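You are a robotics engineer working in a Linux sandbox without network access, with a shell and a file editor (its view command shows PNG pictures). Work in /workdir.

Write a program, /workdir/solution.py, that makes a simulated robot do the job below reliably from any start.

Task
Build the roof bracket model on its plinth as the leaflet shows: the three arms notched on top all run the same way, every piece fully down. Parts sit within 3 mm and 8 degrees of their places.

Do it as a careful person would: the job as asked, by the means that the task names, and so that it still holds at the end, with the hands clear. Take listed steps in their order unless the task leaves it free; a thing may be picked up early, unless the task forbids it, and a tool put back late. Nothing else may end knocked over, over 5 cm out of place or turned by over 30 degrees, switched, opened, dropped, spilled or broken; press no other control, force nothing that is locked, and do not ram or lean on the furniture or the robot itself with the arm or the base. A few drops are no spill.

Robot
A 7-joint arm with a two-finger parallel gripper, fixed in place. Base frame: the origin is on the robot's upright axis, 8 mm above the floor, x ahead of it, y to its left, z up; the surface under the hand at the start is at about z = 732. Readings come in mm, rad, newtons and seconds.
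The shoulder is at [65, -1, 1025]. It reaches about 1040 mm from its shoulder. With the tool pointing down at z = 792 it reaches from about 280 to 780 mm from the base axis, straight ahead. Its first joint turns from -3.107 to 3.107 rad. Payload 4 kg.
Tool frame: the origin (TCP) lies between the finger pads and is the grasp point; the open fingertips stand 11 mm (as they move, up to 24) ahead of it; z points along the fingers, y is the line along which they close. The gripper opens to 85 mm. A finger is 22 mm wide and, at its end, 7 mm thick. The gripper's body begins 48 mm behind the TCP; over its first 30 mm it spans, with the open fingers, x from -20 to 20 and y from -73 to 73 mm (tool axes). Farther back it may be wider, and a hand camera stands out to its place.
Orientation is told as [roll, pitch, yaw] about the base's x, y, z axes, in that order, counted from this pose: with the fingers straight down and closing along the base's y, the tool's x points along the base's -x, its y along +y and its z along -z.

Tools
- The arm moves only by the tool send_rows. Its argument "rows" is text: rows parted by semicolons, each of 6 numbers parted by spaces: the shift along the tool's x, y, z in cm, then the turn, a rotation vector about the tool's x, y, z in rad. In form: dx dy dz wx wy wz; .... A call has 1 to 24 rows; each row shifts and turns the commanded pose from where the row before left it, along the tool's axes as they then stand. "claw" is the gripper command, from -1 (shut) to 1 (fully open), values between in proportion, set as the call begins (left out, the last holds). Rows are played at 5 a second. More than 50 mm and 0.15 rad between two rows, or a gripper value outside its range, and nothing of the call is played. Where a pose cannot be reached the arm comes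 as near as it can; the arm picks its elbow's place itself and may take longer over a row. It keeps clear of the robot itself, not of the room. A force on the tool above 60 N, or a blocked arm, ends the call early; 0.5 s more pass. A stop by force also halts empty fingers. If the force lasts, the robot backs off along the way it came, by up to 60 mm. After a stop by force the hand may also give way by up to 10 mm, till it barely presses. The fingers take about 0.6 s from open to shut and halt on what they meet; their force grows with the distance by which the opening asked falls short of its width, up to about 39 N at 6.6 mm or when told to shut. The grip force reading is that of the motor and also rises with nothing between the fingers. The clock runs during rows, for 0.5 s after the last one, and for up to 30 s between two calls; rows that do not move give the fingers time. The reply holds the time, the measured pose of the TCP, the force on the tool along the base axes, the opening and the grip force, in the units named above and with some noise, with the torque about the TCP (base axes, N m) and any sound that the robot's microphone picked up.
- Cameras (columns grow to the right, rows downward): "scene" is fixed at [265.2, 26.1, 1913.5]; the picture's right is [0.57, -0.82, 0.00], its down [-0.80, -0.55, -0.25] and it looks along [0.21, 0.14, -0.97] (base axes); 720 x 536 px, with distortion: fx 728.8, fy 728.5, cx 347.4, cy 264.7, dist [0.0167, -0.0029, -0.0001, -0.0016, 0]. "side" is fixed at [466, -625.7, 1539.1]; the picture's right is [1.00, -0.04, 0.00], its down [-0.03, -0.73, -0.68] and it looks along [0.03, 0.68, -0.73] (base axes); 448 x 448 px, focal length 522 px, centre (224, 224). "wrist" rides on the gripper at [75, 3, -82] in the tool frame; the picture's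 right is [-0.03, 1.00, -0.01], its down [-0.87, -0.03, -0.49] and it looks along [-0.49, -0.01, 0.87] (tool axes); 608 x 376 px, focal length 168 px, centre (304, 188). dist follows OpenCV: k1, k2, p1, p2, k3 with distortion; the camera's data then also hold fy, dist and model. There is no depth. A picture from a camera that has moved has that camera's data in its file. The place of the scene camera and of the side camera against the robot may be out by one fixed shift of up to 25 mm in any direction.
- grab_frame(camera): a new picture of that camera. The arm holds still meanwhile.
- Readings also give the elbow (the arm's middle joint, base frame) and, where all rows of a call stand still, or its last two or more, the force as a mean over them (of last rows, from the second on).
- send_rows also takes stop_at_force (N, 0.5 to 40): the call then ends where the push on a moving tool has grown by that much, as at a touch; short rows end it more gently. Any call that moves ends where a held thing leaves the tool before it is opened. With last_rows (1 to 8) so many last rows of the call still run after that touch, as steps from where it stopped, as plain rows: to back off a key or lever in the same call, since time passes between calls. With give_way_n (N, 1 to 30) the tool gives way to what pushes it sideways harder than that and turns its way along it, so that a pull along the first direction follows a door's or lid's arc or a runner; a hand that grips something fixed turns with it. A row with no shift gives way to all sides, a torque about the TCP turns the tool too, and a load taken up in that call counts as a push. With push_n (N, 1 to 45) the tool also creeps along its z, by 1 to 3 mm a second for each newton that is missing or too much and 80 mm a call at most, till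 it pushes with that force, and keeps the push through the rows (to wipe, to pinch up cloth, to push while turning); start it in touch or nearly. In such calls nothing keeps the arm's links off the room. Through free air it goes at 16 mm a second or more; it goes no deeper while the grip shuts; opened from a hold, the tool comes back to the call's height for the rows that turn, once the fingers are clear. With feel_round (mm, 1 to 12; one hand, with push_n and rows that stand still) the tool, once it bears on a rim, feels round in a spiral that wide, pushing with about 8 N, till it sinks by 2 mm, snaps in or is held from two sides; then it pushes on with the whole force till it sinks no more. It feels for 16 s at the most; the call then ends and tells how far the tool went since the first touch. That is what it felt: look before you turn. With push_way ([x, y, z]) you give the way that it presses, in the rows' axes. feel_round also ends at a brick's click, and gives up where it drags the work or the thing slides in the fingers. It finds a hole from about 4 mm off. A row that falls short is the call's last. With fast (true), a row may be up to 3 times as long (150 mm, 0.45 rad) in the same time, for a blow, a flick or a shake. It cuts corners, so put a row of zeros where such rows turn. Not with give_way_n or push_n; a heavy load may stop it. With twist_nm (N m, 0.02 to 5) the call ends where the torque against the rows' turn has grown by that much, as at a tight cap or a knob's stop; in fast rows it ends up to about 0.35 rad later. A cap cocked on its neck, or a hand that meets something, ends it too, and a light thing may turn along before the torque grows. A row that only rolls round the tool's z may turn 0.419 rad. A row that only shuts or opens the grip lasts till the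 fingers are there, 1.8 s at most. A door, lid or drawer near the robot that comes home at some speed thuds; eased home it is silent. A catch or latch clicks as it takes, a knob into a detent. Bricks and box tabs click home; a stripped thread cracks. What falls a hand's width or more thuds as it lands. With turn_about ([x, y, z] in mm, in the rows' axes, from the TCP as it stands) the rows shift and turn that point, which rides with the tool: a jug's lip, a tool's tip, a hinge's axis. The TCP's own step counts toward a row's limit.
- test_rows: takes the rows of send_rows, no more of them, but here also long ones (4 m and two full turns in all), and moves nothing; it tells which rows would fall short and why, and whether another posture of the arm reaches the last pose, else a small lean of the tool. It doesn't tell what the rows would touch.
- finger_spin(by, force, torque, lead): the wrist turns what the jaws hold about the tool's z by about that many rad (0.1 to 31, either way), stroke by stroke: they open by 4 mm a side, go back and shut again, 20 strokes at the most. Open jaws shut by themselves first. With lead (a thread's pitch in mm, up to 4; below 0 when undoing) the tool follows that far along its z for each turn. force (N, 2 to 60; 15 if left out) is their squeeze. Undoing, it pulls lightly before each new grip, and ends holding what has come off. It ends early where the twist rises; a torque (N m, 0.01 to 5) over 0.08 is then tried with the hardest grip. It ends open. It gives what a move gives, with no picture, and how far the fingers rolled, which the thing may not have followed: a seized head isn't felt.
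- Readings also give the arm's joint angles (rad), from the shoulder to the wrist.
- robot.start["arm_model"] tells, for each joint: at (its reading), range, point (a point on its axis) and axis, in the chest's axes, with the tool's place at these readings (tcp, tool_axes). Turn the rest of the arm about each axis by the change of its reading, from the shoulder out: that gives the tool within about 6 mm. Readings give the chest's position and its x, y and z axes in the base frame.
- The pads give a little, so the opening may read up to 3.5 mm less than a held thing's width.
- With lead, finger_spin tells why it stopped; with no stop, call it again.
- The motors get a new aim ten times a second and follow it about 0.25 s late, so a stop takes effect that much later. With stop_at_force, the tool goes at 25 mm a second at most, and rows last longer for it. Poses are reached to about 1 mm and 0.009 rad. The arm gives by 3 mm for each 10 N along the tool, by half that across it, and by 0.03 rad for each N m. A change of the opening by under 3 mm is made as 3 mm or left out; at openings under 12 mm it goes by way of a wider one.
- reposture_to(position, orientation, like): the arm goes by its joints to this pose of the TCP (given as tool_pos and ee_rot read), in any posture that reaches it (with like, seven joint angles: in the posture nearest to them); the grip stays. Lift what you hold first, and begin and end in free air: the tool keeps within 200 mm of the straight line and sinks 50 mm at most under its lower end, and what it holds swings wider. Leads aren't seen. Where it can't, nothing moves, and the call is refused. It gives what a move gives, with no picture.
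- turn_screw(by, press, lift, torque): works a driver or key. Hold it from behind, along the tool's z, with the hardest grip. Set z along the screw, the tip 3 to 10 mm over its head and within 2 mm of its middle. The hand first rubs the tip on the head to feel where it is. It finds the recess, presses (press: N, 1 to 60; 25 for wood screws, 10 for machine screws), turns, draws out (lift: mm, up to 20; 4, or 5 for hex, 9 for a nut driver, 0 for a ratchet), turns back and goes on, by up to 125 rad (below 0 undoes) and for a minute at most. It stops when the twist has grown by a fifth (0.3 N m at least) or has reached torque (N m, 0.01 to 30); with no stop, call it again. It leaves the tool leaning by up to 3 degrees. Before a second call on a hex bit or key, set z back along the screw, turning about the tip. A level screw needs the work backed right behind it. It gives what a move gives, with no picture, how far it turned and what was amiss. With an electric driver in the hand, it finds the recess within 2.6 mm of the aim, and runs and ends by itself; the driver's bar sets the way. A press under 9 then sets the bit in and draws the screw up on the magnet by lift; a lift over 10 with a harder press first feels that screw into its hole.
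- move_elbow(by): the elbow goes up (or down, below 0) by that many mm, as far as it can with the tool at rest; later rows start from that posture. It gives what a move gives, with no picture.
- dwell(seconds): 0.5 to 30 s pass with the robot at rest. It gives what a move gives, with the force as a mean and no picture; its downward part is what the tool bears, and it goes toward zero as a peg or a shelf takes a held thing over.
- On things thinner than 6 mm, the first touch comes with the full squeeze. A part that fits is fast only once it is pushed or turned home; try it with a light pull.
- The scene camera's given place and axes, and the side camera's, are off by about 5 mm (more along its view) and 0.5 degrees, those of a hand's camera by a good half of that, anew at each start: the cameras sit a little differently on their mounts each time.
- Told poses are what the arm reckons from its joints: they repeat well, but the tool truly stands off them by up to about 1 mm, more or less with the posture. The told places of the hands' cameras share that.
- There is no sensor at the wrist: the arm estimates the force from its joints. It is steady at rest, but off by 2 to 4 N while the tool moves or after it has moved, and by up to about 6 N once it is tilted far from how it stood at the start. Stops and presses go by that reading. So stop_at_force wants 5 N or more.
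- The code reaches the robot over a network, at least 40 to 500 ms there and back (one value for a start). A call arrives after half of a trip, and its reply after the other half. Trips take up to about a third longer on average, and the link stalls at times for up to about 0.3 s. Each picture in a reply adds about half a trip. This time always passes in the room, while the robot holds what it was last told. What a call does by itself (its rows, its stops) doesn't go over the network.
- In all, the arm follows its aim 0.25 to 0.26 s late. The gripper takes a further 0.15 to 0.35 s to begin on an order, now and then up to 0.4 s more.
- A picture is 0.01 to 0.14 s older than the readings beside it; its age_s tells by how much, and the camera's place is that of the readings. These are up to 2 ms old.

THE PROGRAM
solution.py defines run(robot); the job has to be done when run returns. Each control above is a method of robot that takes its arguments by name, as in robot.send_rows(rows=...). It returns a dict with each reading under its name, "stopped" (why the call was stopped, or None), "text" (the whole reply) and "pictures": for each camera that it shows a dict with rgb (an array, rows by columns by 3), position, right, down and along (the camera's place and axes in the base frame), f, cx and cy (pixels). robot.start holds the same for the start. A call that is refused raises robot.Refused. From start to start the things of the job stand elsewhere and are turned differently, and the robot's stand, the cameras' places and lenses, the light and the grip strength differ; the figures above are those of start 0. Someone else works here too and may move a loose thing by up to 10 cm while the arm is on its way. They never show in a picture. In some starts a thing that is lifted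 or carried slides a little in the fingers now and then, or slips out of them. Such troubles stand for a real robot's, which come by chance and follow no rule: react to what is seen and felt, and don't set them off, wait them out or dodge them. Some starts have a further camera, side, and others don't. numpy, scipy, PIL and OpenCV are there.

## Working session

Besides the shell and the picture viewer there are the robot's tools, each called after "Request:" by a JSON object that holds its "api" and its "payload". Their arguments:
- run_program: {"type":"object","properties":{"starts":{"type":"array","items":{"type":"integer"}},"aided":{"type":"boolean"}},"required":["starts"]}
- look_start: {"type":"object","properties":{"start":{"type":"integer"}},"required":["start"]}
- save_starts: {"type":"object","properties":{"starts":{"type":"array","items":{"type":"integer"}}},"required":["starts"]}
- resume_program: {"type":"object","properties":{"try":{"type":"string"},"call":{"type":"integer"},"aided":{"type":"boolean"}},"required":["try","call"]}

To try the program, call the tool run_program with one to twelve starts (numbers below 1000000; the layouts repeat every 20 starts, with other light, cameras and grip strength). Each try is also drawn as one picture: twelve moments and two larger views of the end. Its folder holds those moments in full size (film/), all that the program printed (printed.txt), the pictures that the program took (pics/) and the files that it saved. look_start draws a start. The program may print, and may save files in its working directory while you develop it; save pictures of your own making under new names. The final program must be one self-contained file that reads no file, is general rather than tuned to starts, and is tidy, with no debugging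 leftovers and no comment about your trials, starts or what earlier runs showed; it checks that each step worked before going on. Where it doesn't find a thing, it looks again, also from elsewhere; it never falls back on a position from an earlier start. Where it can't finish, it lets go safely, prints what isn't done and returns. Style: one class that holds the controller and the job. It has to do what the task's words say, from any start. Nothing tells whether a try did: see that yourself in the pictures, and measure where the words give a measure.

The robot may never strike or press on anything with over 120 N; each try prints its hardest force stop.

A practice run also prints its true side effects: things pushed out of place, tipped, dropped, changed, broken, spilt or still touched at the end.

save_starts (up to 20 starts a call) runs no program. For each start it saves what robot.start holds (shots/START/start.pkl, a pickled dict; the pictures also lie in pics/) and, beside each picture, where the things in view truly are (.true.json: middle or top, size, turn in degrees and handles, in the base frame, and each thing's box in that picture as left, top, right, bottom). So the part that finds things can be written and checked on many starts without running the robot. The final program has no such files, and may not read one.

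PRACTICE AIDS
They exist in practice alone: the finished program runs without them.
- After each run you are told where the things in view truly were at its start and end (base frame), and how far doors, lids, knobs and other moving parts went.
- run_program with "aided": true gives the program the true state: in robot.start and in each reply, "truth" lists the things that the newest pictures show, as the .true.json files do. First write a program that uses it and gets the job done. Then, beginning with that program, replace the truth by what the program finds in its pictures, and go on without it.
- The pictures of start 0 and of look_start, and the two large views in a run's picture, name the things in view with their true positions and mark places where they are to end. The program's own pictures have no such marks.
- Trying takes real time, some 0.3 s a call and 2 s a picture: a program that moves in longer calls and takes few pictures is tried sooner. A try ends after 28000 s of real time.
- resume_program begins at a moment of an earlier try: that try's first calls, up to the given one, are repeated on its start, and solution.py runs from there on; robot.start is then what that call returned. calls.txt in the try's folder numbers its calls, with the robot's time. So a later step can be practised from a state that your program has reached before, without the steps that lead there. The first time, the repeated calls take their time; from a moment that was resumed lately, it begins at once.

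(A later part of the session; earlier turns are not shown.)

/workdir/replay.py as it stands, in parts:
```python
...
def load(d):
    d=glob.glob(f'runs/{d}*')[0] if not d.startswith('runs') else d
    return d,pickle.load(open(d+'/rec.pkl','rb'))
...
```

Request:
{"api": "run_program", "payload": {"starts": [31,32,34,35,36,37,38,39,40,41,42,53], "aided": true}}

```text
start 31: the program ran to its end; ended at 912 s after 521 calls; force stops 0; side effects: none; picture: runs/027_start31/film.png
truly, at the start (base frame, mm): stone plinth middle [530.0, 271.0, 758.0], turned -53.0 degrees; model column middle [439.0, 98.0, 770.0], turned -2.0 degrees; large cap block middle [109.0, 545.0, 753.0], turned 50.0 degrees; lower short arm middle [348.0, 485.0, 754.0], turned -155.0 degrees; upper short arm middle [609.0, 167.0, 754.0], turned 65.0 degrees; small bearing block middle [180.0, 337.0, 748.0], turned 42.0 degrees; small bearing block middle [456.0, 550.0, 748.0], turned -129.0 degrees; small bearing block middle [498.0, -66.0, 748.0], turned 168.0 degrees; small bearing block middle [256.0, 402.0, 748.0], turned 173.0 degrees; lower long arm middle [209.0, 682.0, 754.0], turned -6.0 degrees; upper long arm middle [374.0, 167.0, 754.0], turned 17.0 degrees; small bearing block middle [593.0, -173.0, 748.0], turned 121.0 degrees; small bearing block middle [646.0, 123.0, 748.0], turned -135.0 degrees; small bearing block middle [545.0, 55.0, 748.0], turned 20.0 degrees; small bearing block middle [698.0, 186.0, 748.0], turned 15.0 degrees; lower roof beam middle [640.0, -6.0, 751.0], turned -131.0 degrees
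truly, at the end (base frame, mm): stone plinth middle [530.0, 271.0, 758.0], turned -53.0 degrees; model column middle [530.0, 271.0, 802.0], turned 37.0 degrees; large cap block middle [530.0, 270.0, 841.0], turned 37.0 degrees; lower short arm middle [530.0, 270.0, 863.0], turned -143.0 degrees; upper short arm middle [530.0, 270.0, 863.0], turned -53.0 degrees; small bearing block middle [579.0, 204.0, 927.0], turned -53.0 degrees; small bearing block middle [500.0, 309.0, 885.0], turned 127.0 degrees; small bearing block middle [466.0, 220.0, 927.0], turned -143.0 degrees; small bearing block middle [595.0, 318.0, 927.0], turned -143.0 degrees; lower long arm middle [530.0, 269.0, 905.0], turned 37.0 degrees; upper long arm middle [530.0, 269.0, 905.0], turned 127.0 degrees; small bearing block middle [481.0, 334.0, 927.0], turned -53.0 degrees; small bearing block middle [569.0, 299.0, 885.0], turned -143.0 degrees; small bearing block middle [559.0, 232.0, 885.0], turned -52.0 degrees; small bearing block middle [492.0, 240.0, 885.0], turned 37.0 degrees; lower roof beam middle [530.0, 269.0, 943.0], turned -143.0 degrees
The model is built.

start 32: the program ran to its end; ended at 748 s after 529 calls; force stops 0; side effects: none; picture: runs/027_start32/film.png
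truly, at the start (base frame, mm): stone plinth middle [545.0, 251.0, 769.0], turned 149.0 degrees; model column middle [348.0, 265.0, 782.0], turned 88.0 degrees; large cap block middle [457.0, -260.0, 764.0], turned -83.0 degrees; lower short arm middle [263.0, 639.0, 766.0], turned -143.0 degrees; upper short arm middle [554.0, 74.0, 766.0], turned 42.0 degrees; small bearing block middle [214.0, 524.0, 759.0], turned -153.0 degrees; small bearing block middle [380.0, 699.0, 759.0], turned -22.0 degrees; small bearing block middle [393.0, 560.0, 759.0], turned 93.0 degrees; small bearing block middle [608.0, 403.0, 759.0], turned -46.0 degrees; lower long arm middle [707.0, -282.0, 766.0], turned -110.0 degrees; upper long arm middle [375.0, 72.0, 766.0], turned -44.0 degrees; small bearing block middle [630.0, -84.0, 759.0], turned -180.0 degrees; small bearing block middle [352.0, -54.0, 759.0], turned 37.0 degrees; small bearing block middle [282.0, -54.0, 759.0], turned -76.0 degrees; small bearing block middle [351.0, -352.0, 759.0], turned 163.0 degrees; lower roof beam middle [323.0, 372.0, 762.0], turned 177.0 degrees
truly, at the end (base frame, mm): stone plinth middle [545.0, 251.0, 769.0], turned 149.0 degrees; model column middle [545.0, 251.0, 816.0], turned 58.0 degrees; large cap block middle [544.0, 251.0, 858.0], turned -31.0 degrees; lower short arm middle [544.0, 250.0, 881.0], turned -121.0 degrees; upper short arm middle [543.0, 251.0, 881.0], turned -31.0 degrees; small bearing block middle [588.0, 324.0, 948.0], turned -121.0 degrees; small bearing block middle [617.0, 207.0, 948.0], turned -31.0 degrees; small bearing block middle [588.0, 224.0, 904.0], turned -31.0 degrees; small bearing block middle [570.0, 295.0, 904.0], turned 59.0 degrees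; lower long arm middle [544.0, 250.0, 925.0], turned 59.0 degrees; upper long arm middle [544.0, 251.0, 925.0], turned -31.0 degrees; small bearing block middle [517.0, 206.0, 904.0], turned -121.0 degrees; small bearing block middle [499.0, 277.0, 904.0], turned -31.0 degrees; small bearing block middle [499.0, 177.0, 948.0], turned 59.0 degrees; small bearing block middle [470.0, 295.0, 948.0], turned 149.0 degrees; lower roof beam middle [544.0, 251.0, 965.0], turned -121.0 degrees
The model is built.

start 34: the program ran to its end; ended at 2813 s after 1636 calls; force stops 0; side effects: none; picture: runs/027_start34/film.png
truly, at the start (base frame, mm): stone plinth middle [548.0, 208.0, 765.0], turned 129.0 degrees; model column middle [272.0, 297.0, 776.0], turned 157.0 degrees; large cap block middle [869.0, 95.0, 760.0], turned -25.0 degrees; lower short arm middle [188.0, 461.0, 761.0], turned 110.0 degrees; upper short arm middle [352.0, 342.0, 761.0], turned 97.0 degrees; small bearing block middle [506.0, 657.0, 755.0], turned -114.0 degrees; small bearing block middle [340.0, 484.0, 755.0], turned -156.0 degrees; small bearing block middle [157.0, 640.0, 755.0], turned 44.0 degrees; small bearing block middle [365.0, 536.0, 755.0], turned 152.0 degrees; lower long arm middle [286.0, 668.0, 761.0], turned 156.0 degrees; upper long arm middle [498.0, 465.0, 761.0], turned 106.0 degrees; small bearing block middle [395.0, 19.0, 755.0], turned -19.0 degrees; small bearing block middle [799.0, -56.0, 755.0], turned 74.0 degrees; small bearing block middle [371.0, 95.0, 755.0], turned -71.0 degrees; small bearing block middle [629.0, -111.0, 755.0], turned -137.0 degrees; lower roof beam middle [547.0, 74.0, 758.0], turned 20.0 degrees
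truly, at the end (base frame, mm): stone plinth middle [642.0, 230.0, 765.0], turned 132.0 degrees; model column middle [642.0, 229.0, 808.0], turned 42.0 degrees; large cap block middle [642.0, 229.0, 846.0], turned 42.0 degrees; lower short arm middle [642.0, 229.0, 868.0], turned 42.0 degrees; upper short arm middle [642.0, 229.0, 868.0], turned -48.0 degrees; small bearing block middle [506.0, 657.0, 755.0], turned -114.0 degrees; small bearing block middle [600.0, 189.0, 934.0], turned 45.0 degrees; small bearing block middle [157.0, 640.0, 755.0], turned 44.0 degrees; small bearing block middle [365.0, 536.0, 755.0], turned 152.0 degrees; lower long arm middle [641.0, 229.0, 908.0], turned 42.0 degrees; upper long arm middle [641.0, 229.0, 908.0], turned -48.0 degrees; small bearing block middle [673.0, 194.0, 889.0], turned -48.0 degrees; small bearing block middle [606.0, 197.0, 889.0], turned 42.0 degrees; small bearing block middle [677.0, 261.0, 889.0], turned 42.0 degrees; small bearing block middle [610.0, 265.0, 889.0], turned 132.0 degrees; lower roof beam middle [547.0, 74.0, 758.0], turned 20.0 degrees
Setback: the plinth is not where it was.
Setback: the cap is not where it was.
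Setback: the block is not where it was.
Setback: the block is not where it was.
Setback: the lower long can't be found.
Setback: the upper long sits askew in the fingers.
Setback: the upper long sits askew in the fingers.
Setback: the upper long is not where it was.
Setback: the upper long is not where it was.
Setback: the block does not sit in its place.
Setback: the block can't be found.
Setback: the block can't be found.
Setback: the block can't be found.
Setback: the block can't be found.
Not built: block, block, block, block, lower beam, upper beam.

start 35: the program ran to its end; ended at 918 s after 568 calls; force stops 0; side effects: none; picture: runs/027_start35/film.png
truly, at the start (base frame, mm): stone plinth middle [493.0, 431.0, 764.0], turned 54.0 degrees; model column middle [494.0, 566.0, 775.0], turned 122.0 degrees; large cap block middle [593.0, 47.0, 759.0], turned -140.0 degrees; lower short arm middle [181.0, 473.0, 760.0], turned -33.0 degrees; upper short arm middle [629.0, 270.0, 760.0], turned 43.0 degrees; small bearing block middle [407.0, 352.0, 753.0], turned 134.0 degrees; small bearing block middle [284.0, 482.0, 753.0], turned -98.0 degrees; small bearing block middle [200.0, 550.0, 753.0], turned 111.0 degrees; small bearing block middle [419.0, 514.0, 753.0], turned -9.0 degrees; lower long arm middle [237.0, 670.0, 760.0], turned 45.0 degrees; upper long arm middle [858.0, 118.0, 760.0], turned 171.0 degrees; small bearing block middle [560.0, 162.0, 753.0], turned 71.0 degrees; small bearing block middle [669.0, 397.0, 753.0], turned -55.0 degrees; small bearing block middle [521.0, 229.0, 753.0], turned 166.0 degrees; small bearing block middle [792.0, 294.0, 753.0], turned -179.0 degrees; lower roof beam middle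 [792.0, -6.0, 757.0], turned 135.0 degrees
truly, at the end (base frame, mm): stone plinth middle [493.0, 431.0, 764.0], turned 54.0 degrees; model column middle [493.0, 431.0, 808.0], turned 144.0 degrees; large cap block middle [493.0, 432.0, 847.0], turned -126.0 degrees; lower short arm middle [493.0, 432.0, 869.0], turned -126.0 degrees; upper short arm middle [493.0, 432.0, 869.0], turned -36.0 degrees; small bearing block middle [453.0, 461.0, 891.0], turned -36.0 degrees; small bearing block middle [532.0, 403.0, 891.0], turned 144.0 degrees; small bearing block middle [427.0, 478.0, 932.0], turned -36.0 degrees; small bearing block middle [465.0, 393.0, 891.0], turned -126.0 degrees; lower long arm middle [493.0, 431.0, 911.0], turned 54.0 degrees; upper long arm middle [493.0, 431.0, 911.0], turned 144.0 degrees; small bearing block middle [445.0, 365.0, 932.0], turned 54.0 degrees; small bearing block middle [559.0, 383.0, 932.0], turned -36.0 degrees; small bearing block middle [522.0, 472.0, 891.0], turned -126.0 degrees; small bearing block middle [541.0, 497.0, 932.0], turned -126.0 degrees; lower roof beam middle [493.0, 431.0, 949.0], turned -126.0 degrees
The model is built.

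start 36: the program ran to its end; ended at 728 s after 529 calls; force stops 0; side effects: none; picture: runs/027_start36/film.png
truly, at the start (base frame, mm): stone plinth middle [504.0, 264.0, 753.0], turned -145.0 degrees; model column middle [339.0, 474.0, 765.0], turned -133.0 degrees; large cap block middle [682.0, 263.0, 748.0], turned -49.0 degrees; lower short arm middle [151.0, 727.0, 749.0], turned -143.0 degrees; upper short arm middle [595.0, -129.0, 749.0], turned 136.0 degrees; small bearing block middle [545.0, 603.0, 742.0], turned 105.0 degrees; small bearing block middle [216.0, 399.0, 742.0], turned 11.0 degrees; small bearing block middle [202.0, 489.0, 742.0], turned 101.0 degrees; small bearing block middle [427.0, 636.0, 742.0], turned 59.0 degrees; lower long arm middle [765.0, 51.0, 749.0], turned -107.0 degrees; upper long arm middle [470.0, 470.0, 749.0], turned 59.0 degrees; small bearing block middle [371.0, 312.0, 742.0], turned 131.0 degrees; small bearing block middle [472.0, 120.0, 742.0], turned -88.0 degrees; small bearing block middle [755.0, 209.0, 742.0], turned -16.0 degrees; small bearing block middle [554.0, 23.0, 742.0], turned 14.0 degrees; lower roof beam middle [819.0, 269.0, 745.0], turned 137.0 degrees
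truly, at the end (base frame, mm): stone plinth middle [504.0, 264.0, 753.0], turned -145.0 degrees; model column middle [504.0, 264.0, 800.0], turned -145.0 degrees; large cap block middle [503.0, 263.0, 841.0], turned -55.0 degrees; lower short arm middle [503.0, 263.0, 864.0], turned -145.0 degrees; upper short arm middle [503.0, 264.0, 864.0], turned 125.0 degrees; small bearing block middle [432.0, 215.0, 931.0], turned 36.0 degrees; small bearing block middle [573.0, 313.0, 931.0], turned 35.0 degrees; small bearing block middle [551.0, 193.0, 931.0], turned -55.0 degrees; small bearing block middle [453.0, 334.0, 931.0], turned 125.0 degrees; lower long arm middle [502.0, 264.0, 908.0], turned 35.0 degrees; upper long arm middle [502.0, 264.0, 908.0], turned -55.0 degrees; small bearing block middle [545.0, 293.0, 887.0], turned 35.0 degrees; small bearing block middle [460.0, 235.0, 887.0], turned 36.0 degrees; small bearing block middle [473.0, 306.0, 887.0], turned 125.0 degrees; small bearing block middle [532.0, 221.0, 887.0], turned -55.0 degrees; lower roof beam middle [502.0, 264.0, 949.0], turned -145.0 degrees
The model is built.

start 37: the program ran to its end; ended at 859 s after 616 calls; force stops 0; side effects: none; picture: runs/027_start37/film.png
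truly, at the start (base frame, mm): stone plinth middle [452.0, 415.0, 759.0], turned 151.0 degrees; model column middle [430.0, 595.0, 770.0], turned 70.0 degrees; large cap block middle [219.0, 400.0, 755.0], turned 160.0 degrees; lower short arm middle [328.0, 514.0, 756.0], turned -104.0 degrees; upper short arm middle [615.0, 320.0, 756.0], turned -134.0 degrees; small bearing block middle [74.0, 694.0, 750.0], turned 42.0 degrees; small bearing block middle [142.0, 687.0, 750.0], turned 39.0 degrees; small bearing block middle [149.0, 493.0, 750.0], turned 117.0 degrees; small bearing block middle [145.0, 593.0, 750.0], turned -34.0 degrees; lower long arm middle [277.0, 562.0, 756.0], turned 43.0 degrees; upper long arm middle [656.0, 424.0, 756.0], turned 164.0 degrees; small bearing block middle [530.0, 161.0, 750.0], turned 175.0 degrees; small bearing block middle [583.0, 218.0, 750.0], turned 35.0 degrees; small bearing block middle [851.0, 225.0, 750.0], turned -9.0 degrees; small bearing block middle [764.0, 127.0, 750.0], turned -81.0 degrees; lower roof beam middle [719.0, 227.0, 753.0], turned 41.0 degrees
truly, at the end (base frame, mm): stone plinth middle [452.0, 415.0, 759.0], turned 151.0 degrees; model column middle [453.0, 415.0, 800.0], turned 61.0 degrees; large cap block middle [452.0, 415.0, 835.0], turned -119.0 degrees; lower short arm middle [452.0, 415.0, 855.0], turned -119.0 degrees; upper short arm middle [452.0, 416.0, 855.0], turned 151.0 degrees; small bearing block middle [386.0, 451.0, 913.0], turned -29.0 degrees; small bearing block middle [487.0, 480.0, 913.0], turned 61.0 degrees; small bearing block middle [491.0, 394.0, 875.0], turned -29.0 degrees; small bearing block middle [412.0, 437.0, 875.0], turned 151.0 degrees;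 lower long arm middle [452.0, 415.0, 893.0], turned 61.0 degrees; upper long arm middle [451.0, 415.0, 893.0], turned 151.0 degrees; small bearing block middle [431.0, 377.0, 875.0], turned -119.0 degrees; small bearing block middle [474.0, 455.0, 875.0], turned 61.0 degrees; small bearing block middle [517.0, 379.0, 913.0], turned -29.0 degrees; small bearing block middle [416.0, 350.0, 913.0], turned -119.0 degrees; lower roof beam middle [452.0, 415.0, 928.0], turned 61.0 degrees
Setback: the cap sits askew in the fingers.
Setback: the block slipped out of the fingers.
Setback: the block slipped out of the fingers.
The model is built.

start 38: the program ran to its end; ended at 870 s after 611 calls; force stops 0; side effects: none; picture: runs/027_start38/film.png
truly, at the start (base frame, mm): stone plinth middle [487.0, 320.0, 768.0], turned 137.0 degrees; model column middle [268.0, 480.0, 779.0], turned 12.0 degrees; large cap block middle [441.0, 208.0, 763.0], turned -130.0 degrees; lower short arm middle [751.0, 302.0, 764.0], turned -131.0 degrees; upper short arm middle [774.0, 193.0, 764.0], turned 49.0 degrees; small bearing block middle [353.0, 663.0, 758.0], turned -24.0 degrees; small bearing block middle [369.0, 273.0, 758.0], turned 35.0 degrees; small bearing block middle [153.0, 513.0, 758.0], turned 59.0 degrees; small bearing block middle [526.0, 494.0, 758.0], turned 85.0 degrees; lower long arm middle [726.0, 89.0, 764.0], turned 20.0 degrees; upper long arm middle [333.0, 388.0, 764.0], turned -173.0 degrees; small bearing block middle [591.0, 59.0, 758.0], turned 55.0 degrees; small bearing block middle [591.0, 270.0, 758.0], turned 28.0 degrees; small bearing block middle [796.0, 44.0, 758.0], turned -7.0 degrees; small bearing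 block middle [899.0, 125.0, 758.0], turned 95.0 degrees; lower roof beam middle [211.0, 675.0, 761.0], turned 107.0 degrees
truly, at the end (base frame, mm): stone plinth middle [487.0, 320.0, 768.0], turned 137.0 degrees; model column middle [488.0, 320.0, 809.0], turned -44.0 degrees; large cap block middle [488.0, 319.0, 846.0], turned -43.0 degrees; lower short arm middle [488.0, 319.0, 867.0], turned -133.0 degrees; upper short arm middle [487.0, 319.0, 867.0], turned -43.0 degrees; small bearing block middle [540.0, 376.0, 927.0], turned 47.0 degrees; small bearing block middle [457.0, 285.0, 888.0], turned 47.0 degrees; small bearing block middle [436.0, 263.0, 927.0], turned 47.0 degrees; small bearing block middle [521.0, 289.0, 888.0], turned -43.0 degrees; lower long arm middle [488.0, 319.0, 906.0], turned 47.0 degrees; upper long arm middle [488.0, 319.0, 906.0], turned 137.0 degrees; small bearing block middle [453.0, 351.0, 887.0], turned -43.0 degrees; small bearing block middle [519.0, 353.0, 888.0], turned 47.0 degrees; small bearing block middle [544.0, 267.0, 927.0], turned -43.0 degrees; small bearing block middle [431.0, 371.0, 927.0], turned -43.0 degrees; lower roof beam middle [487.0, 319.0, 942.0], turned 47.0 degrees
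Setback: there is no clear way for the hand.
The model is built.

start 39: the program ran to its end; ended at 1008 s after 693 calls; force stops 0; side effects: none; picture: runs/027_start39/film.png
truly, at the start (base frame, mm): stone plinth middle [466.0, 287.0, 762.0], turned 21.0 degrees; model column middle [128.0, 431.0, 774.0], turned 29.0 degrees; large cap block middle [660.0, 161.0, 756.0], turned 69.0 degrees; lower short arm middle [502.0, 489.0, 758.0], turned -28.0 degrees; upper short arm middle [508.0, 80.0, 758.0], turned 119.0 degrees; small bearing block middle [318.0, 680.0, 751.0], turned -24.0 degrees; small bearing block middle [78.0, 569.0, 751.0], turned -166.0 degrees; small bearing block middle [171.0, 347.0, 751.0], turned 171.0 degrees; small bearing block middle [448.0, 713.0, 751.0], turned 3.0 degrees; lower long arm middle [385.0, 583.0, 758.0], turned -145.0 degrees; upper long arm middle [152.0, 698.0, 758.0], turned -161.0 degrees; small bearing block middle [502.0, -27.0, 751.0], turned -114.0 degrees; small bearing block middle [332.0, 115.0, 751.0], turned 8.0 degrees; small bearing block middle [432.0, -11.0, 751.0], turned -105.0 degrees; small bearing block middle [613.0, 243.0, 751.0], turned -158.0 degrees; lower roof beam middle [246.0, 501.0, 754.0], turned -28.0 degrees
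truly, at the end (base frame, mm): stone plinth middle [466.0, 287.0, 762.0], turned 21.0 degrees; model column middle [465.0, 287.0, 807.0], turned -68.0 degrees; large cap block middle [465.0, 287.0, 847.0], turned 111.0 degrees; lower short arm middle [465.0, 287.0, 869.0], turned 21.0 degrees; upper short arm middle [466.0, 287.0, 869.0], turned -69.0 degrees; small bearing block middle [389.0, 257.0, 934.0], turned -159.0 degrees; small bearing block middle [496.0, 209.0, 934.0], turned 111.0 degrees; small bearing block middle [544.0, 317.0, 934.0], turned -159.0 degrees; small bearing block middle [436.0, 364.0, 934.0], turned 111.0 degrees; lower long arm middle [466.0, 287.0, 912.0], turned -159.0 degrees; upper long arm middle [466.0, 286.0, 912.0], turned -69.0 degrees; small bearing block middle [484.0, 240.0, 892.0], turned -69.0 degrees; small bearing block middle [419.0, 269.0, 892.0], turned 21.0 degrees; small bearing block middle [448.0, 333.0, 892.0], turned -69.0 degrees; small bearing block middle [512.0, 304.0, 892.0], turned -159.0 degrees; lower roof beam middle [466.0, 287.0, 951.0], turned -159.0 degrees
The model is built.

start 40: the program ran to its end; ended at 782 s after 556 calls; force stops 0; side effects: none; picture: runs/027_start40/film.png
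truly, at the start (base frame, mm): stone plinth middle [481.0, 167.0, 752.0], turned -66.0 degrees; model column middle [288.0, 152.0, 763.0], turned -90.0 degrees; large cap block middle [696.0, -135.0, 748.0], turned -39.0 degrees; lower short arm middle [378.0, 288.0, 749.0], turned -83.0 degrees; upper short arm middle [523.0, -52.0, 749.0], turned 49.0 degrees; small bearing block middle [185.0, 462.0, 743.0], turned 165.0 degrees; small bearing block middle [285.0, 470.0, 743.0], turned -44.0 degrees; small bearing block middle [415.0, 394.0, 743.0], turned 163.0 degrees; small bearing block middle [482.0, 454.0, 743.0], turned -100.0 degrees; lower long arm middle [253.0, 339.0, 749.0], turned -127.0 degrees; upper long arm middle [774.0, 67.0, 749.0], turned -140.0 degrees; small bearing block middle [881.0, 134.0, 743.0], turned 130.0 degrees; small bearing block middle [546.0, 65.0, 743.0], turned -18.0 degrees; small bearing block middle [674.0, 59.0, 743.0], turned -89.0 degrees; small bearing block middle [763.0, -68.0, 743.0], turned -86.0 degrees; lower roof beam middle [507.0, 674.0, 746.0], turned 113.0 degrees
truly, at the end (base frame, mm): stone plinth middle [481.0, 167.0, 752.0], turned -66.0 degrees; model column middle [481.0, 167.0, 794.0], turned -67.0 degrees; large cap block middle [481.0, 167.0, 830.0], turned 24.0 degrees; lower short arm middle [482.0, 167.0, 851.0], turned -156.0 degrees; upper short arm middle [481.0, 168.0, 851.0], turned -66.0 degrees; small bearing block middle [450.0, 238.0, 910.0], turned -66.0 degrees; small bearing block middle [550.0, 199.0, 910.0], turned -156.0 degrees; small bearing block middle [500.0, 126.0, 871.0], turned 114.0 degrees; small bearing block middle [463.0, 209.0, 871.0], turned -66.0 degrees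; lower long arm middle [481.0, 168.0, 890.0], turned -156.0 degrees; upper long arm middle [481.0, 168.0, 890.0], turned 114.0 degrees; small bearing block middle [511.0, 99.0, 910.0], turned -66.0 degrees; small bearing block middle [523.0, 187.0, 871.0], turned 24.0 degrees; small bearing block middle [440.0, 149.0, 871.0], turned -156.0 degrees; small bearing block middle [412.0, 137.0, 910.0], turned 24.0 degrees; lower roof beam middle [481.0, 168.0, 925.0], turned 24.0 degrees
Setback: there is no clear way for the hand.
The model is built.

start 41: the program ran to its end; ended at 850 s after 544 calls; force stops 0; side effects: none; picture: runs/027_start41/film.png
truly, at the start (base frame, mm): stone plinth middle [579.0, -137.0, 768.0], turned 104.0 degrees; model column middle [448.0, -195.0, 780.0], turned 158.0 degrees; large cap block middle [326.0, 244.0, 763.0], turned 68.0 degrees; lower short arm middle [489.0, 249.0, 765.0], turned -49.0 degrees; upper short arm middle [625.0, 83.0, 765.0], turned -125.0 degrees; small bearing block middle [443.0, -65.0, 758.0], turned -140.0 degrees; small bearing block middle [333.0, -280.0, 758.0], turned -118.0 degrees; small bearing block middle [470.0, 136.0, 758.0], turned 39.0 degrees; small bearing block middle [610.0, 208.0, 758.0], turned -12.0 degrees; lower long arm middle [387.0, -558.0, 765.0], turned 112.0 degrees; upper long arm middle [602.0, -258.0, 765.0], turned -180.0 degrees; small bearing block middle [599.0, -344.0, 758.0], turned 52.0 degrees; small bearing block middle [469.0, -347.0, 758.0], turned 155.0 degrees; small bearing block middle [573.0, -530.0, 758.0], turned -8.0 degrees; small bearing block middle [637.0, -386.0, 758.0], turned -5.0 degrees; lower roof beam middle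 [494.0, 400.0, 761.0], turned -165.0 degrees
truly, at the end (base frame, mm): stone plinth middle [579.0, -137.0, 768.0], turned 104.0 degrees; model column middle [578.0, -137.0, 813.0], turned -168.0 degrees; large cap block middle [578.0, -137.0, 852.0], turned 14.0 degrees; lower short arm middle [578.0, -137.0, 874.0], turned 14.0 degrees; upper short arm middle [578.0, -136.0, 874.0], turned 104.0 degrees; small bearing block middle [626.0, -125.0, 896.0], turned -166.0 degrees; small bearing block middle [657.0, -116.0, 938.0], turned 14.0 degrees; small bearing block middle [499.0, -156.0, 938.0], turned 15.0 degrees; small bearing block middle [598.0, -215.0, 938.0], turned -76.0 degrees; lower long arm middle [578.0, -136.0, 916.0], turned -166.0 degrees; upper long arm middle [577.0, -136.0, 916.0], turned -76.0 degrees; small bearing block middle [590.0, -184.0, 896.0], turned -76.0 degrees; small bearing block middle [531.0, -149.0, 896.0], turned -166.0 degrees; small bearing block middle [557.0, -57.0, 938.0], turned -75.0 degrees; small bearing block middle [566.0, -88.0, 896.0], turned -76.0 degrees; lower roof beam middle [577.0, -136.0, 954.0], turned -166.0 degrees
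The model is built.

start 42: the program ran to its end; ended at 778 s after 530 calls; force stops 0; side effects: none; picture: runs/027_start42/film.png
truly, at the start (base frame, mm): stone plinth middle [474.0, 36.0, 757.0], turned 118.0 degrees; model column middle [373.0, 340.0, 769.0], turned -98.0 degrees; large cap block middle [706.0, 97.0, 752.0], turned -49.0 degrees; lower short arm middle [620.0, 273.0, 753.0], turned -165.0 degrees; upper short arm middle [530.0, -448.0, 753.0], turned 95.0 degrees; small bearing block middle [286.0, 353.0, 747.0], turned -104.0 degrees; small bearing block middle [328.0, 255.0, 747.0], turned -177.0 degrees; small bearing block middle [514.0, 459.0, 747.0], turned 32.0 degrees; small bearing block middle [637.0, 426.0, 747.0], turned 167.0 degrees; lower long arm middle [453.0, 530.0, 753.0], turned -169.0 degrees; upper long arm middle [491.0, 299.0, 753.0], turned 15.0 degrees; small bearing block middle [706.0, -385.0, 747.0], turned 146.0 degrees; small bearing block middle [485.0, -120.0, 747.0], turned -115.0 degrees; small bearing block middle [701.0, -23.0, 747.0], turned 150.0 degrees; small bearing block middle [754.0, -432.0, 747.0], turned 153.0 degrees; lower roof beam middle [598.0, -362.0, 750.0], turned -96.0 degrees
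truly, at the end (base frame, mm): stone plinth middle [539.0, 109.0, 757.0], turned 129.0 degrees; model column middle [538.0, 109.0, 802.0], turned 130.0 degrees; large cap block middle [538.0, 109.0, 842.0], turned -50.0 degrees; lower short arm middle [538.0, 109.0, 865.0], turned -140.0 degrees; upper short arm middle [538.0, 110.0, 865.0], turned 129.0 degrees; small bearing block middle [602.0, 162.0, 930.0], turned -140.0 degrees; small bearing block middle [569.0, 70.0, 887.0], turned 129.0 degrees; small bearing block middle [474.0, 56.0, 930.0], turned 40.0 degrees; small bearing block middle [506.0, 148.0, 887.0], turned 129.0 degrees; lower long arm middle [538.0, 109.0, 907.0], turned -141.0 degrees; upper long arm middle [538.0, 108.0, 907.0], turned -51.0 degrees; small bearing block middle [590.0, 44.0, 930.0], turned 129.0 degrees; small bearing block middle [499.0, 78.0, 887.0], turned -141.0 degrees; small bearing block middle [576.0, 141.0, 887.0], turned -141.0 degrees; small bearing block middle [485.0, 173.0, 930.0], turned 129.0 degrees; lower roof beam middle [538.0, 108.0, 946.0], turned 40.0 degrees
Setback: the plinth is not where it was.
The model is built.

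start 53: the program ran to its end; ended at 738 s after 541 calls; force stops 0; side effects: none; picture: runs/027_start53/film.png
truly, at the start (base frame, mm): stone plinth middle [593.0, 23.0, 766.0], turned 173.0 degrees; model column middle [679.0, 224.0, 778.0], turned 170.0 degrees; large cap block middle [593.0, 400.0, 761.0], turned 146.0 degrees; lower short arm middle [564.0, -277.0, 763.0], turned 81.0 degrees; upper short arm middle [409.0, 105.0, 763.0], turned 89.0 degrees; small bearing block middle [582.0, 310.0, 756.0], turned 98.0 degrees; small bearing block middle [746.0, 265.0, 756.0], turned -120.0 degrees; small bearing block middle [699.0, 434.0, 756.0], turned -174.0 degrees; small bearing block middle [433.0, -64.0, 756.0], turned -24.0 degrees; lower long arm middle [591.0, -109.0, 763.0], turned 174.0 degrees; upper long arm middle [519.0, 184.0, 763.0], turned -6.0 degrees; small bearing block middle [615.0, -380.0, 756.0], turned 61.0 degrees; small bearing block middle [655.0, -247.0, 756.0], turned 76.0 degrees; small bearing block middle [715.0, -403.0, 756.0], turned -53.0 degrees; small bearing block middle [758.0, -158.0, 756.0], turned 25.0 degrees; lower roof beam middle [388.0, 498.0, 759.0], turned 73.0 degrees
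truly, at the end (base frame, mm): stone plinth middle [676.0, 56.0, 766.0], turned 168.0 degrees; model column middle [676.0, 56.0, 811.0], turned 168.0 degrees; large cap block middle [676.0, 55.0, 850.0], turned 79.0 degrees; lower short arm middle [676.0, 55.0, 872.0], turned -102.0 degrees; upper short arm middle [675.0, 56.0, 872.0], turned -12.0 degrees; small bearing block middle [666.0, 8.0, 894.0], turned 79.0 degrees; small bearing block middle [723.0, 45.0, 894.0], turned 169.0 degrees; small bearing block middle [755.0, 39.0, 936.0], turned 169.0 degrees; small bearing block middle [686.0, 104.0, 894.0], turned 78.0 degrees; lower long arm middle [675.0, 55.0, 914.0], turned -102.0 degrees; upper long arm middle [675.0, 55.0, 914.0], turned -12.0 degrees; small bearing block middle [691.0, 135.0, 936.0], turned -101.0 degrees; small bearing block middle [595.0, 72.0, 936.0], turned 168.0 degrees; small bearing block middle [659.0, -25.0, 936.0], turned 79.0 degrees; small bearing block middle [627.0, 65.0, 894.0], turned -12.0 degrees; lower roof beam middle [675.0, 56.0, 952.0], turned 79.0 degrees
Setback: the plinth is not where it was.
The model is built.
```

```bash
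cd /workdir && python3 score.py 027; grep -v "look_at\|settled\|line_up list\|put_on list" runs/027_start34/log.txt | cut -c1-150 | awk 'NR<5 || NR>20' | head -75
```

```text
027_start31 t911 c521 n16 OK  xy 2.2(block) z -0.8 yaw 0.7(block) tilt 0 top 3.0/0.0 | shift_piece 1  
027_start32 t748 c529 n16 OK  xy 2.5(block) z 1.6 yaw 1.0(column) tilt 0 top 0.5/0.2 | shift_piece 1  
027_start34 t2813 c1636 n10 BAD | SLID4 CATCH1 square_block4 not picked4 shift_piece 5 search16 fallen42  ['plinth is not where it was', 'cap is not where it was', 'block is not where it was', "lower long can't be found", 'upper long sits askew in fingers', 'upper long is not where it was', 'block does not sit in its place']
027_start35 t918 c568 n16 OK  xy 1.3(block) z -1.2 yaw 0.0(block) tilt 0 top 1.0/0.3 | not picked2 shift_piece 2  
027_start36 t728 c529 n16 OK  xy 2.0(block) z 1.2 yaw 0.9(block) tilt 0 top 1.4/0.0 | SLID1 not picked2 shift_piece 1  
027_start37 t859 c616 n16 OK  xy 1.5(block) z -1.7 yaw 0.1(block) tilt 0 top 1.0/0.1 | not picked2 shift_piece 3 search2 fallen2 slips2 ['cap sits askew in fingers']
027_start38 t870 c611 n16 OK  xy 1.2(block) z 1.3 yaw 1.5(column) tilt 0 top 0.1/0.2 | square_block1 not picked1 shift_piece 3  ['there is no clear way for hand']
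027_start39 t1008 c693 n16 OK  xy 1.3(block) z 1.5 yaw 1.2(column) tilt 0 top 1.0/0.1 | square_block1 not picked14 shift_piece 2 search13  
027_start40 t782 c556 n16 OK  xy 1.9(block) z 0.6 yaw 1.2(column) tilt 0 top 0.7/0.1 | CATCH1 shift_piece 2  ['there is no clear way for hand']
027_start41 t850 c544 n16 OK  xy 2.8(block) z 1.7 yaw 2.1(column) tilt 0 top 1.0/0.1 | CATCH2 shift_piece 2  
027_start42 t778 c530 n16 OK  xy 1.4(block) z -2.5 yaw 0.6(column) tilt 0 top 1.2/0.2 |  ['plinth is not where it was']
027_start53 t738 c541 n16 BAD xy 1.1(block) z 6.3 yaw 0.6(block) tilt 0 top 0.3/0.2 | square_block1  ['plinth is not where it was']
[0 0s] survey
[20 24s]  cal 1 (546.0,212.0,723.5 y38.9 t0.0) scale 1.05 fix [-0.00 -0.00 -0.00 | 0.01 0.06 0.03] T[stone plint [-2.0, 4.0, -20.0] y-0.1 t0]
[20 24s]  cal 8 (546.6,211.2,745.0 y39.2 t0.0) scale 0.99 fix [0.30 1.39 1.93 | 0.24 0.10 -0.12] T[stone plint [-1.4, 3.2, 0.3] y0.2 t0]
[39 55s]  cal 15 (547.0,208.9,750.4 y38.9 t0.0) scale 0.99 fix [2.18 6.16 -1.49 | 0.29 -0.36 -0.12] T?
[39 55s] pick column(273.0,294.0,750.2 y67.2 t0.0) column(273.0,294.0,794.0 y67.2 t180.0)
[51 81s]  held [0.35 -1.96 0.45 | -0.00 -0.05 -0.50] T[model colum [1.9, 0.3, 5.8] y-0.6 t0]
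[51 81s] picked w 43.7 exp 43.49 grip [0.09 -2.02 0.60 | -0.27 0.04 -0.18] q3 -0.32
[53 85s]   held [0.01 -0.01 -0.03 | 0.00 -0.10 0.08] T[model colum [1.8, -1.1, 5.7] y-0.0 t0]
[55 86s]   held [-0.01 -0.01 -0.03 | 0.00 -0.03 -0.08] T[model colum [1.8, -1.0, 6.0] y-0.1 t0]
[55 86s]   !! line_up the plinth is not where it was
[55 86s]  !! put_on the plinth is not where it was
[55 86s] check_model
[61 96s]  twist 0.0 0.0
[61 96s] set_down
[64 106s]  STOP stopped in row 10: the force on the tool changed by as much as was ask [443.0, 175.6, 793.9] [-0.6, -0.3, -0.8]
[64 106s]  at release [-185.19 96.19 0.24 | -0.02 0.05 -87.37] T[model colum [-1.3, -1.7, 6.2] y0.2 t0]
[69 110s] pick column(442.0,174.3,750.4 y-43.2 t0.0) column(442.0,174.3,794.3 y46.8 t180.0)
[80 127s]  held [1.52 -0.23 0.42 | -0.01 -0.03 -0.42] T[model colum [1.6, -0.3, 6.1] y-1.2 t1]
[80 127s] picked w 43.7 exp 43.49 grip [1.47 0.55 0.53 | 0.12 0.20 -0.12] q3 -0.22
[82 130s]   held [-0.01 -0.01 -0.03 | 0.02 0.00 0.02] T[model colum [2.1, -0.5, 6.1] y-0.5 t1]
[84 132s]   held [-0.01 0.01 0.02 | 0.02 -0.00 -0.02] T[model colum [1.4, -0.9, 5.9] y-0.5 t1]
[84 132s]   bearers [0.64 -0.71 0.23 | 0.00 0.00 -0.16]
[88 137s]   held [0.01 0.01 -0.00 | 0.02 0.00 0.02] T[model colum [1.9, -0.5, 5.6] y-0.5 t1]
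[88 137s]   bearers [0.07 -0.07 -0.17 | -0.00 0.00 -0.02]
[92 144s]  STOP stopped in row 10: the force on the tool changed by as much as was ask [642.4, 229.9, 826.1] [1.6, 0.2, 0.9]
[92 144s]  home True column push 0.9
[92 144s]  at release [0.00 0.57 32.36 | 0.13 -0.00 -89.89] T[model colum [1.8, 0.0, 6.4] y-0.5 t1]
[96 148s]  inspected [0.00 0.10 0.29 | 0.00 -0.00 -0.14] nominal z 31.63 T[model colum [2.1, -0.3, 5.9] y-0.7 t0]
[96 148s] pick cap(866.5,98.5,750.4 y65.0 t0.0) cap(865.1,99.1,780.6 y-25.0 t155.9)
[107 165s]  held [-0.05 0.17 -0.11 | -0.10 0.01 -0.08] T[large cap b [-1.8, 0.6, 5.9] y1.0 t0]
[107 165s] picked w 54.0 exp 53.38 grip [-0.05 0.19 -0.26 | 0.01 0.01 -0.08] q3 0.2
[109 169s]   held [-0.03 -0.05 0.02 | -0.05 -0.01 0.01] T[large cap b [-1.8, -1.0, 6.3] y0.2 t0]
[111 171s]   held [0.03 -0.05 0.02 | -0.05 -0.01 0.01] T[large cap b [-1.0, -1.7, 6.3] y0.2 t0]
[111 171s]   bearers [-2.74 0.06 0.03 | -0.00 -0.00 0.12]
[115 176s]   held [0.01 -0.09 0.07 | -0.10 0.00 0.02] T[large cap b [-0.8, -0.9, 6.0] y0.7 t0]
[115 176s]   bearers [-0.12 0.02 0.32 | 0.00 -0.00 0.04]
[121 186s]  STOP stopped in row 6: the force on the tool changed by as much as was aske [641.5, 227.1, 875.4] [0.7, -0.3, -0.3]
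[125 193s]  STOP stopped in row 10: the force on the tool changed by as much as was ask [640.3, 226.5, 867.1] [0.5, -1.5, -2.0]
[125 193s]  CATCH  cap
[125 193s]  home True cap push -2.0
[125 193s]  at release [-2.95 0.98 86.32 | 0.05 0.03 89.94] T[large cap b [-1.6, -1.6, 6.4] y0.3 t0]
[129 196s]  inspected [-2.53 -0.79 0.31 | -0.00 -0.00 -0.17] nominal z 86.0 T[large cap b [-0.1, -2.6, 6.4] y0.2 t0]
[129 196s] pick lower short(187.0,461.4,750.4 y110.3 t0.0) lower short(195.9,437.3,789.6 y110.3 t180.0)
[140 213s]  held [-0.08 -0.13 -0.75 | 0.01 0.67 0.04] T[lower short [0.3, 1.0, 5.9] y0.1 t0]
[140 213s] picked w 20.0 exp 19.77 grip [0.42 -0.13 -0.07 | 0.01 0.57 0.04] q3 -0.53
[142 219s]   held [0.01 0.04 0.18 | -0.00 -0.17 -0.01] T[lower short [0.5, 0.5, 5.5] y-0.3 t1]
[144 221s]   held [0.01 -0.00 0.16 | -0.00 -0.17 0.00] T[lower short [0.7, 0.7, 6.1] y-0.3 t1]
[144 221s]   bearers [1.91 0.31 0.27 | 0.00 -0.00 0.06]
[148 226s]   held [0.00 0.01 -0.02 | -0.00 0.07 -0.00] T[lower short [0.8, 1.0, 5.9] y-0.3 t0]
[148 226s]   bearers [0.08 -0.05 0.08 | 0.00 -0.00 0.05]
[152 233s]  home True lower short push 0.2
[152 233s]  at release [0.24 0.13 106.66 | -0.23 -0.10 0.29] T[lower short [0.2, 1.0, 6.4] y-0.3 t1]
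[156 236s]  inspected [0.49 -1.37 0.36 | -0.00 0.00 0.56] nominal z 105.76 T[lower short [2.5, -1.0, 5.8] y-0.0 t0]
[156 236s] pick upper short(354.2,342.4,750.3 y97.4 t0.0) upper short(357.5,316.9,789.6 y97.4 t180.0)
[167 251s]  held [0.13 0.09 -0.17 | 0.00 0.18 0.04] T[upper short [0.7, 0.7, 6.3] y0.3 t2]
[167 251s] picked w 20.0 exp 19.77 grip [0.15 0.09 0.29 | 0.00 0.18 0.04] q3 -0.48
[169 258s]   held [-0.02 -0.07 0.01 | 0.00 -0.02 0.00] T[upper short [0.2, -0.9, 5.6] y-0.3 t3]
[171 259s]   held [-0.02 0.06 0.01 | -0.00 -0.02 0.00] T[upper short [0.4, -1.1, 6.4] y-0.3 t3]
[171 259s]   !! line_up the cap is not where it was
[171 259s]  !! put_on the cap is not where it was
[171 259s] check_model
[177 267s]  twist 0.0 0.0
[177 267s] set_down
[180 277s]  STOP stopped in row 10: the force on the tool changed by as much as was ask [454.0, 120.9, 789.4] [-1.0, -0.4, -1.0]
[180 277s]  at release [-195.60 67.73 0.10 | -0.13 0.00 47.45] T[upper short [0.0, 0.8, 5.8] y-0.1 t2]
[185 281s] pick upper short(455.7,146.3,750.5 y90.4 t0.0) upper short(455.9,120.6,789.7 y90.4 t180.0)
[196 295s]  held [0.01 0.06 -0.04 | 0.00 0.20 0.03] T[upper short [0.8, 0.3, 6.0] y0.2 t3]
[196 295s] picked w 20.0 exp 19.77 grip [-0.37 0.06 0.00 | 0.00 0.31 0.03] q3 -0.34
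[199 302s]   held [-0.01 0.03 0.04 | 0.00 -0.03 0.00] T[upper short [-0.1, -0.7, 5.9] y-0.6 t3]
[201 304s]   held [0.00 -0.03 0.04 | 0.00 -0.03 -0.00] T[upper short [0.2, -0.5, 5.7] y-0.6 t3]
[201 304s]   bearers [-1.51 -0.02 0.88 | -0.00 -0.00 0.79] [-1.10 0.09 1.18 | -0.00 -0.00 0.18]
[205 309s]   held [-0.01 -0.03 -0.01 | 0.00 0.03 0.00] T[upper short [-0.1, -1.1, 5.7] y-0.6 t3]
[205 309s]   bearers [-0.13 0.05 0.16 | -0.00 -0.00 -0.00] [-0.49 0.11 -0.00 | -0.00 -0.00 -0.07]
[209 316s]  home True upper short push -0.4
[209 316s]  at release [-2.04 -0.67 106.79 | 0.19 0.00 -89.96] T[lower short [0.1, -1.3, 6.5] y0.4 t0]
```

```bash
cd /workdir && cat > t24.py <<'E'
import sys,glob
from replay import *
for d in sorted(glob.glob('runs/02[2357]*')):
    d,rec=load(d);last={};w=85
    for i,(n,k,r) in enumerate(rec['calls']):
        if isinstance(r,str) or not r.get('truth'):continue
        T=r['truth'];pl=[t for t in T if 'plinth' in t['name']]
        if pl:
            c=np.array(pl[0]['centre'])
            if 'p' in last and np.linalg.norm(c-last['p'][0])>3:print(d,'plinth moved between',last['p'][1],i+1,last['p'][0],c,'tool',last['p'][2],r.get('tool_pos'))
            last['p']=c,i+1,r.get('tool_pos')
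E
python3 t24.py; for s in 34 42 53; do grep "cal " runs/027_start$s/log.txt | cut -c1-140; done; python3 - <<'E'
import sys; sys.path.insert(0,'/workdir')
from replay import *
for s in (34,42,53):
    d,rec=load(f'027_start{s}')
    print(s,[(L['call'],[t['centre'][:2] for t in L['truth'] if 'plinth' in t['name']],np.round(L['tool'][:3,3]).tolist()) for L in rec['looks'][7:15]])
E
```

```text
[20 24s]  cal 1 (546.0,212.0,723.5 y38.9 t0.0) scale 1.05 fix [-0.00 -0.00 -0.00 | 0.01 0.06 0.03] T[stone plint [-2.0, 4.0, -20.0] y-0.1 t0
[20 24s]  cal 8 (546.6,211.2,745.0 y39.2 t0.0) scale 0.99 fix [0.30 1.39 1.93 | 0.24 0.10 -0.12] T[stone plint [-1.4, 3.2, 0.3] y0.2 t0]
[39 55s]  cal 15 (547.0,208.9,750.4 y38.9 t0.0) scale 0.99 fix [2.18 6.16 -1.49 | 0.29 -0.36 -0.12] T?
[20 24s]  cal 1 (473.4,35.1,730.8 y27.2 t0.0) scale 1.05 fix [0.00 -0.00 0.01 | -0.04 0.01 0.01] T[stone plint [-0.6, -0.9, -4.7] y-0.8 t0]
[20 24s]  cal 8 (475.6,34.9,735.9 y27.4 t0.0) scale 1.04 fix [0.12 0.55 0.65 | 0.06 0.08 -0.03] T[stone plint [1.6, -1.1, 0.2] y-0.6 t0]
[39 56s]  cal 15 (474.1,35.6,738.6 y27.5 t0.0) scale 1.03 fix [-0.57 -1.17 0.18 | -0.07 -0.08 -0.28] T?
[25 31s]  cal 1 (593.9,15.5,727.6 y83.2 t0.0) scale 1.05 fix [0.00 -0.00 -0.01 | 0.06 0.04 0.02] T[stone plint [0.9, -7.5, -16.9] y0.2 t0]
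[25 31s]  cal 8 (592.7,23.0,741.6 y82.8 t0.0) scale 1.01 fix [-0.42 -2.09 -3.28 | 0.27 -0.01 0.24] T[stone plint [-0.3, 0.0, -3.6] y-0.2 t0]
[43 60s]  cal 15 (592.9,23.6,739.9 y82.8 t0.0) scale 1.02 fix [-0.96 -3.13 -2.07 | 0.31 0.12 0.23] T?Traceback (most recent call last):
  File "/workdir/t24.py", line 9, in <module>
    c=np.array(pl[0]['centre'])
      ^^
NameError: name 'np' is not defined. Did you mean: 'n'?
Traceback (most recent call last):
  File "<stdin>", line 5, in <module>
NameError: name 'np' is not defined
```

```bash
cd /workdir && sed -i 's/^import sys,glob/import sys,glob,numpy as np/' t24.py && python3 t24.py; python3 - <<'E'
import sys,numpy as np; sys.path.insert(0,'/workdir')
from replay import *
for s in (34,42,53):
    d,rec=load(f'027_start{s}')
    print(s,[(L['call'],[t['centre'][:2] for t in L['truth'] if 'plinth' in t['name']],np.round(L['tool'][:3,3]).tolist()) for L in rec['looks'][7:15]])
E
cat replay.py; sed -n 1,30p ov.py
```

```text
runs/027_start34 plinth moved between 23 24 [548. 208. 765.] [610. 222. 765.] tool None [566.8, 165.3, 848.4]
runs/027_start34 plinth moved between 25 26 [611. 222. 765.] [642. 230. 765.] tool None [580.2, 182.4, 848.1]
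runs/027_start42 plinth moved between 23 24 [474.  36. 757.] [519.  85. 757.] tool None [480.4, -13.8, 839.4]
runs/027_start42 plinth moved between 25 26 [519.  85. 757.] [539. 109. 757.] tool None [498.4, -2.4, 839.0]
runs/027_start53 plinth moved between 29 30 [593.  23. 766.] [652.  47. 766.] tool None [591.8, -26.4, 847.6]
runs/027_start53 plinth moved between 31 32 [653.  47. 766.] [676.  56. 766.] tool None [610.1, -16.0, 847.4]
34 [(20, [[548.0, 208.0]], [485.0, -317.0, 1034.0]), (23, [[548.0, 208.0]], [537.0, 150.0, 913.0]), (25, [[611.0, 222.0]], [567.0, 165.0, 848.0]), (27, [[642.0, 230.0]], [580.0, 182.0, 848.0]), (31, [[642.0, 230.0]], [519.0, 236.0, 854.0]), (33, [[642.0, 230.0]], [548.0, 253.0, 849.0]), (35, [[642.0, 230.0]], [553.0, 193.0, 859.0]), (39, [[642.0, 230.0]], [494.0, 244.0, 914.0])]
42 [(20, [[474.0, 36.0]], [360.0, -435.0, 1035.0]), (23, [[474.0, 36.0]], [447.0, -19.0, 905.0]), (25, [[519.0, 85.0]], [480.0, -14.0, 839.0]), (27, [[539.0, 109.0]], [499.0, -3.0, 839.0]), (31, [[539.0, 109.0]], [457.0, 68.0, 845.0]), (33, [[539.0, 109.0]], [490.0, 75.0, 841.0]), (35, [[539.0, 109.0]], [476.0, 15.0, 850.0]), (39, [[539.0, 109.0]], [436.0, 83.0, 906.0])]
53 [(25, [[593.0, 23.0]], [223.0, 504.0, 1035.0]), (29, [[593.0, 23.0]], [558.0, -31.0, 913.0]), (31, [[653.0, 47.0]], [592.0, -26.0, 848.0]), (33, [[676.0, 56.0]], [610.0, -16.0, 847.0]), (35, [[676.0, 56.0]], [575.0, 55.0, 852.0]), (39, [[676.0, 56.0]], [610.0, 62.0, 846.0]), (41, [[676.0, 56.0]], [592.0, 4.0, 856.0]), (43, [[676.0, 56.0]], [555.0, 73.0, 912.0])]
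# python3 replay.py RUNDIR [old] : replays recorded replies through solution.py (or the run's own copy); log in /tmp/rlog.txt
import sys,pickle,cv2,glob
import functools
@functools.lru_cache(2)
def load(d):
    d=glob.glob(f'runs/{d}*')[0] if not d.startswith('runs') else d
    return d,pickle.load(open(d+'/rec.pkl','rb'))
import functools
@functools.lru_cache(99)
def files(d):
    rec=load(d)[1];g=[i+1 for i,c in enumerate(rec['calls']) if c[0]=='grab_frame']
    f=sorted(glob.glob(d+'/pics/*.png'),key=lambda x:int(x.split('/')[-1].split('_')[0]))
    return dict(zip(g,f[len(f)-len(g):]))
def img(d,call,cam='wrist'): return cv2.imread(files(d)[call] if call else f'{d}/pics/000_{cam}.png')[...,::-1].copy()
class Fake:
    class Refused(Exception):pass
    def __init__(s,d,rec):
        s.d,s.rec,s.i=d,rec,0;s.start=rec['start']
        for c,p in s.start['pictures'].items():p['rgb']=img(d,0,c)
    def __getattr__(s,name):
        def call(**kw):
            n,k,r=s.rec['calls'][s.i];s.i+=1
            if n!=name:raise KeyError(f'out of sync at {s.i}')
            if isinstance(r,str):raise s.Refused(r)
            r=dict(r);r['pictures']={c:dict(p,rgb=img(s.d,s.i,c)) for c,p in r['pictures'].items()}
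            return r
        return call
if __name__=='__main__':
    d,rec=load(sys.argv[1]);G=dict(LOGNAME='/tmp/rlog.txt',RECNAME='/tmp/rec.pkl')
    exec(compile(open(d+'/solution.py' if len(sys.argv)>2 else 'solution.py').read(),'solution.py','exec'),G);G['run'](Fake(d,rec))
# python3 ov.py RUN cols scale [crop=..] [before|raw] calls... : overlays of the program's beliefs -> v/a.png
import sys
from replay import *
exec(open('p1.py').read())
def mkview(d,L,fix):
    rgb=img(d,L['call']);image=rgb.astype(np.float32)
    return Record(rgb=rgb,contrast=contrast_of(rgb),focal=L['focal'],centre=L['centre'],told=L['told'],camera=L['told']@fix,tool=L['tool'],width=L['width'],call=L['call'])
def draw(v,items,scale,sc,crop=None,raw=False):
    im=cv2.resize(v.rgb[...,::-1],None,fx=sc,fy=sc,interpolation=cv2.INTER_CUBIC)
    for i,(k,P,c) in enumerate([] if raw else items):
        e=find_edges(v,shape_of(k,round(scale,4)),P,[(shape_of(k2,round(scale,4)).faces,P2) for j,(k2,P2,_) in enumerate(items) if j!=i],1)
        if e:
            u=((project(v,e.spots)+.5)*sc-.5).round().astype(int);im[u[:,1],u[:,0]]=c
    if crop:im=im[int(crop[1]*sc):int(crop[3]*sc),int(crop[0]*sc):int(crop[2]*sc)]
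    return im.copy()
def sheet(ims,cols,out='a'):
    while len(ims)%cols:ims.append(ims[0]*0)
    cv2.imwrite(f'v/{out}.png',np.vstack([np.hstack(ims[i:i+cols]) for i in range(0,len(ims),cols)]))
if __name__=='__main__':
    d,rec=load(sys.argv[1]);cols,sc=int(sys.argv[2]),float(sys.argv[3]);a=sys.argv[4:];crop=None;when='after';raw=False
    if a[0].startswith('crop='):crop=[int(x) for x in a.pop(0)[5:].split(',')]
    if a[0]=='before':when=a.pop(0)
    if a[0]=='raw':raw=a.pop(0)
    ims=[]
    for c in map(int,a):
        L=min(rec['looks'],key=lambda L:abs(L['call']-c));S=L[when];v=mkview(d,L,S['fix'])
        items=[(p['kind'],p['pose'],(255,255,0)) for p in S['loose']]+[(p['kind'],p['pose'],(0,255,255)) for p in S['model']]
        H=L['before']['held'] and (S['held'] or L['before']['held'])
        if H:items.append((H['kind'],v.tool@H['grip'],(255,0,255)))
        im=draw(v,items,S['scale'],sc,crop,raw);cv2.putText(im,f"{L['call']} {L['who'][-1]}",(3,14),0,.5,(255,255,255),1);ims.append(im)
```

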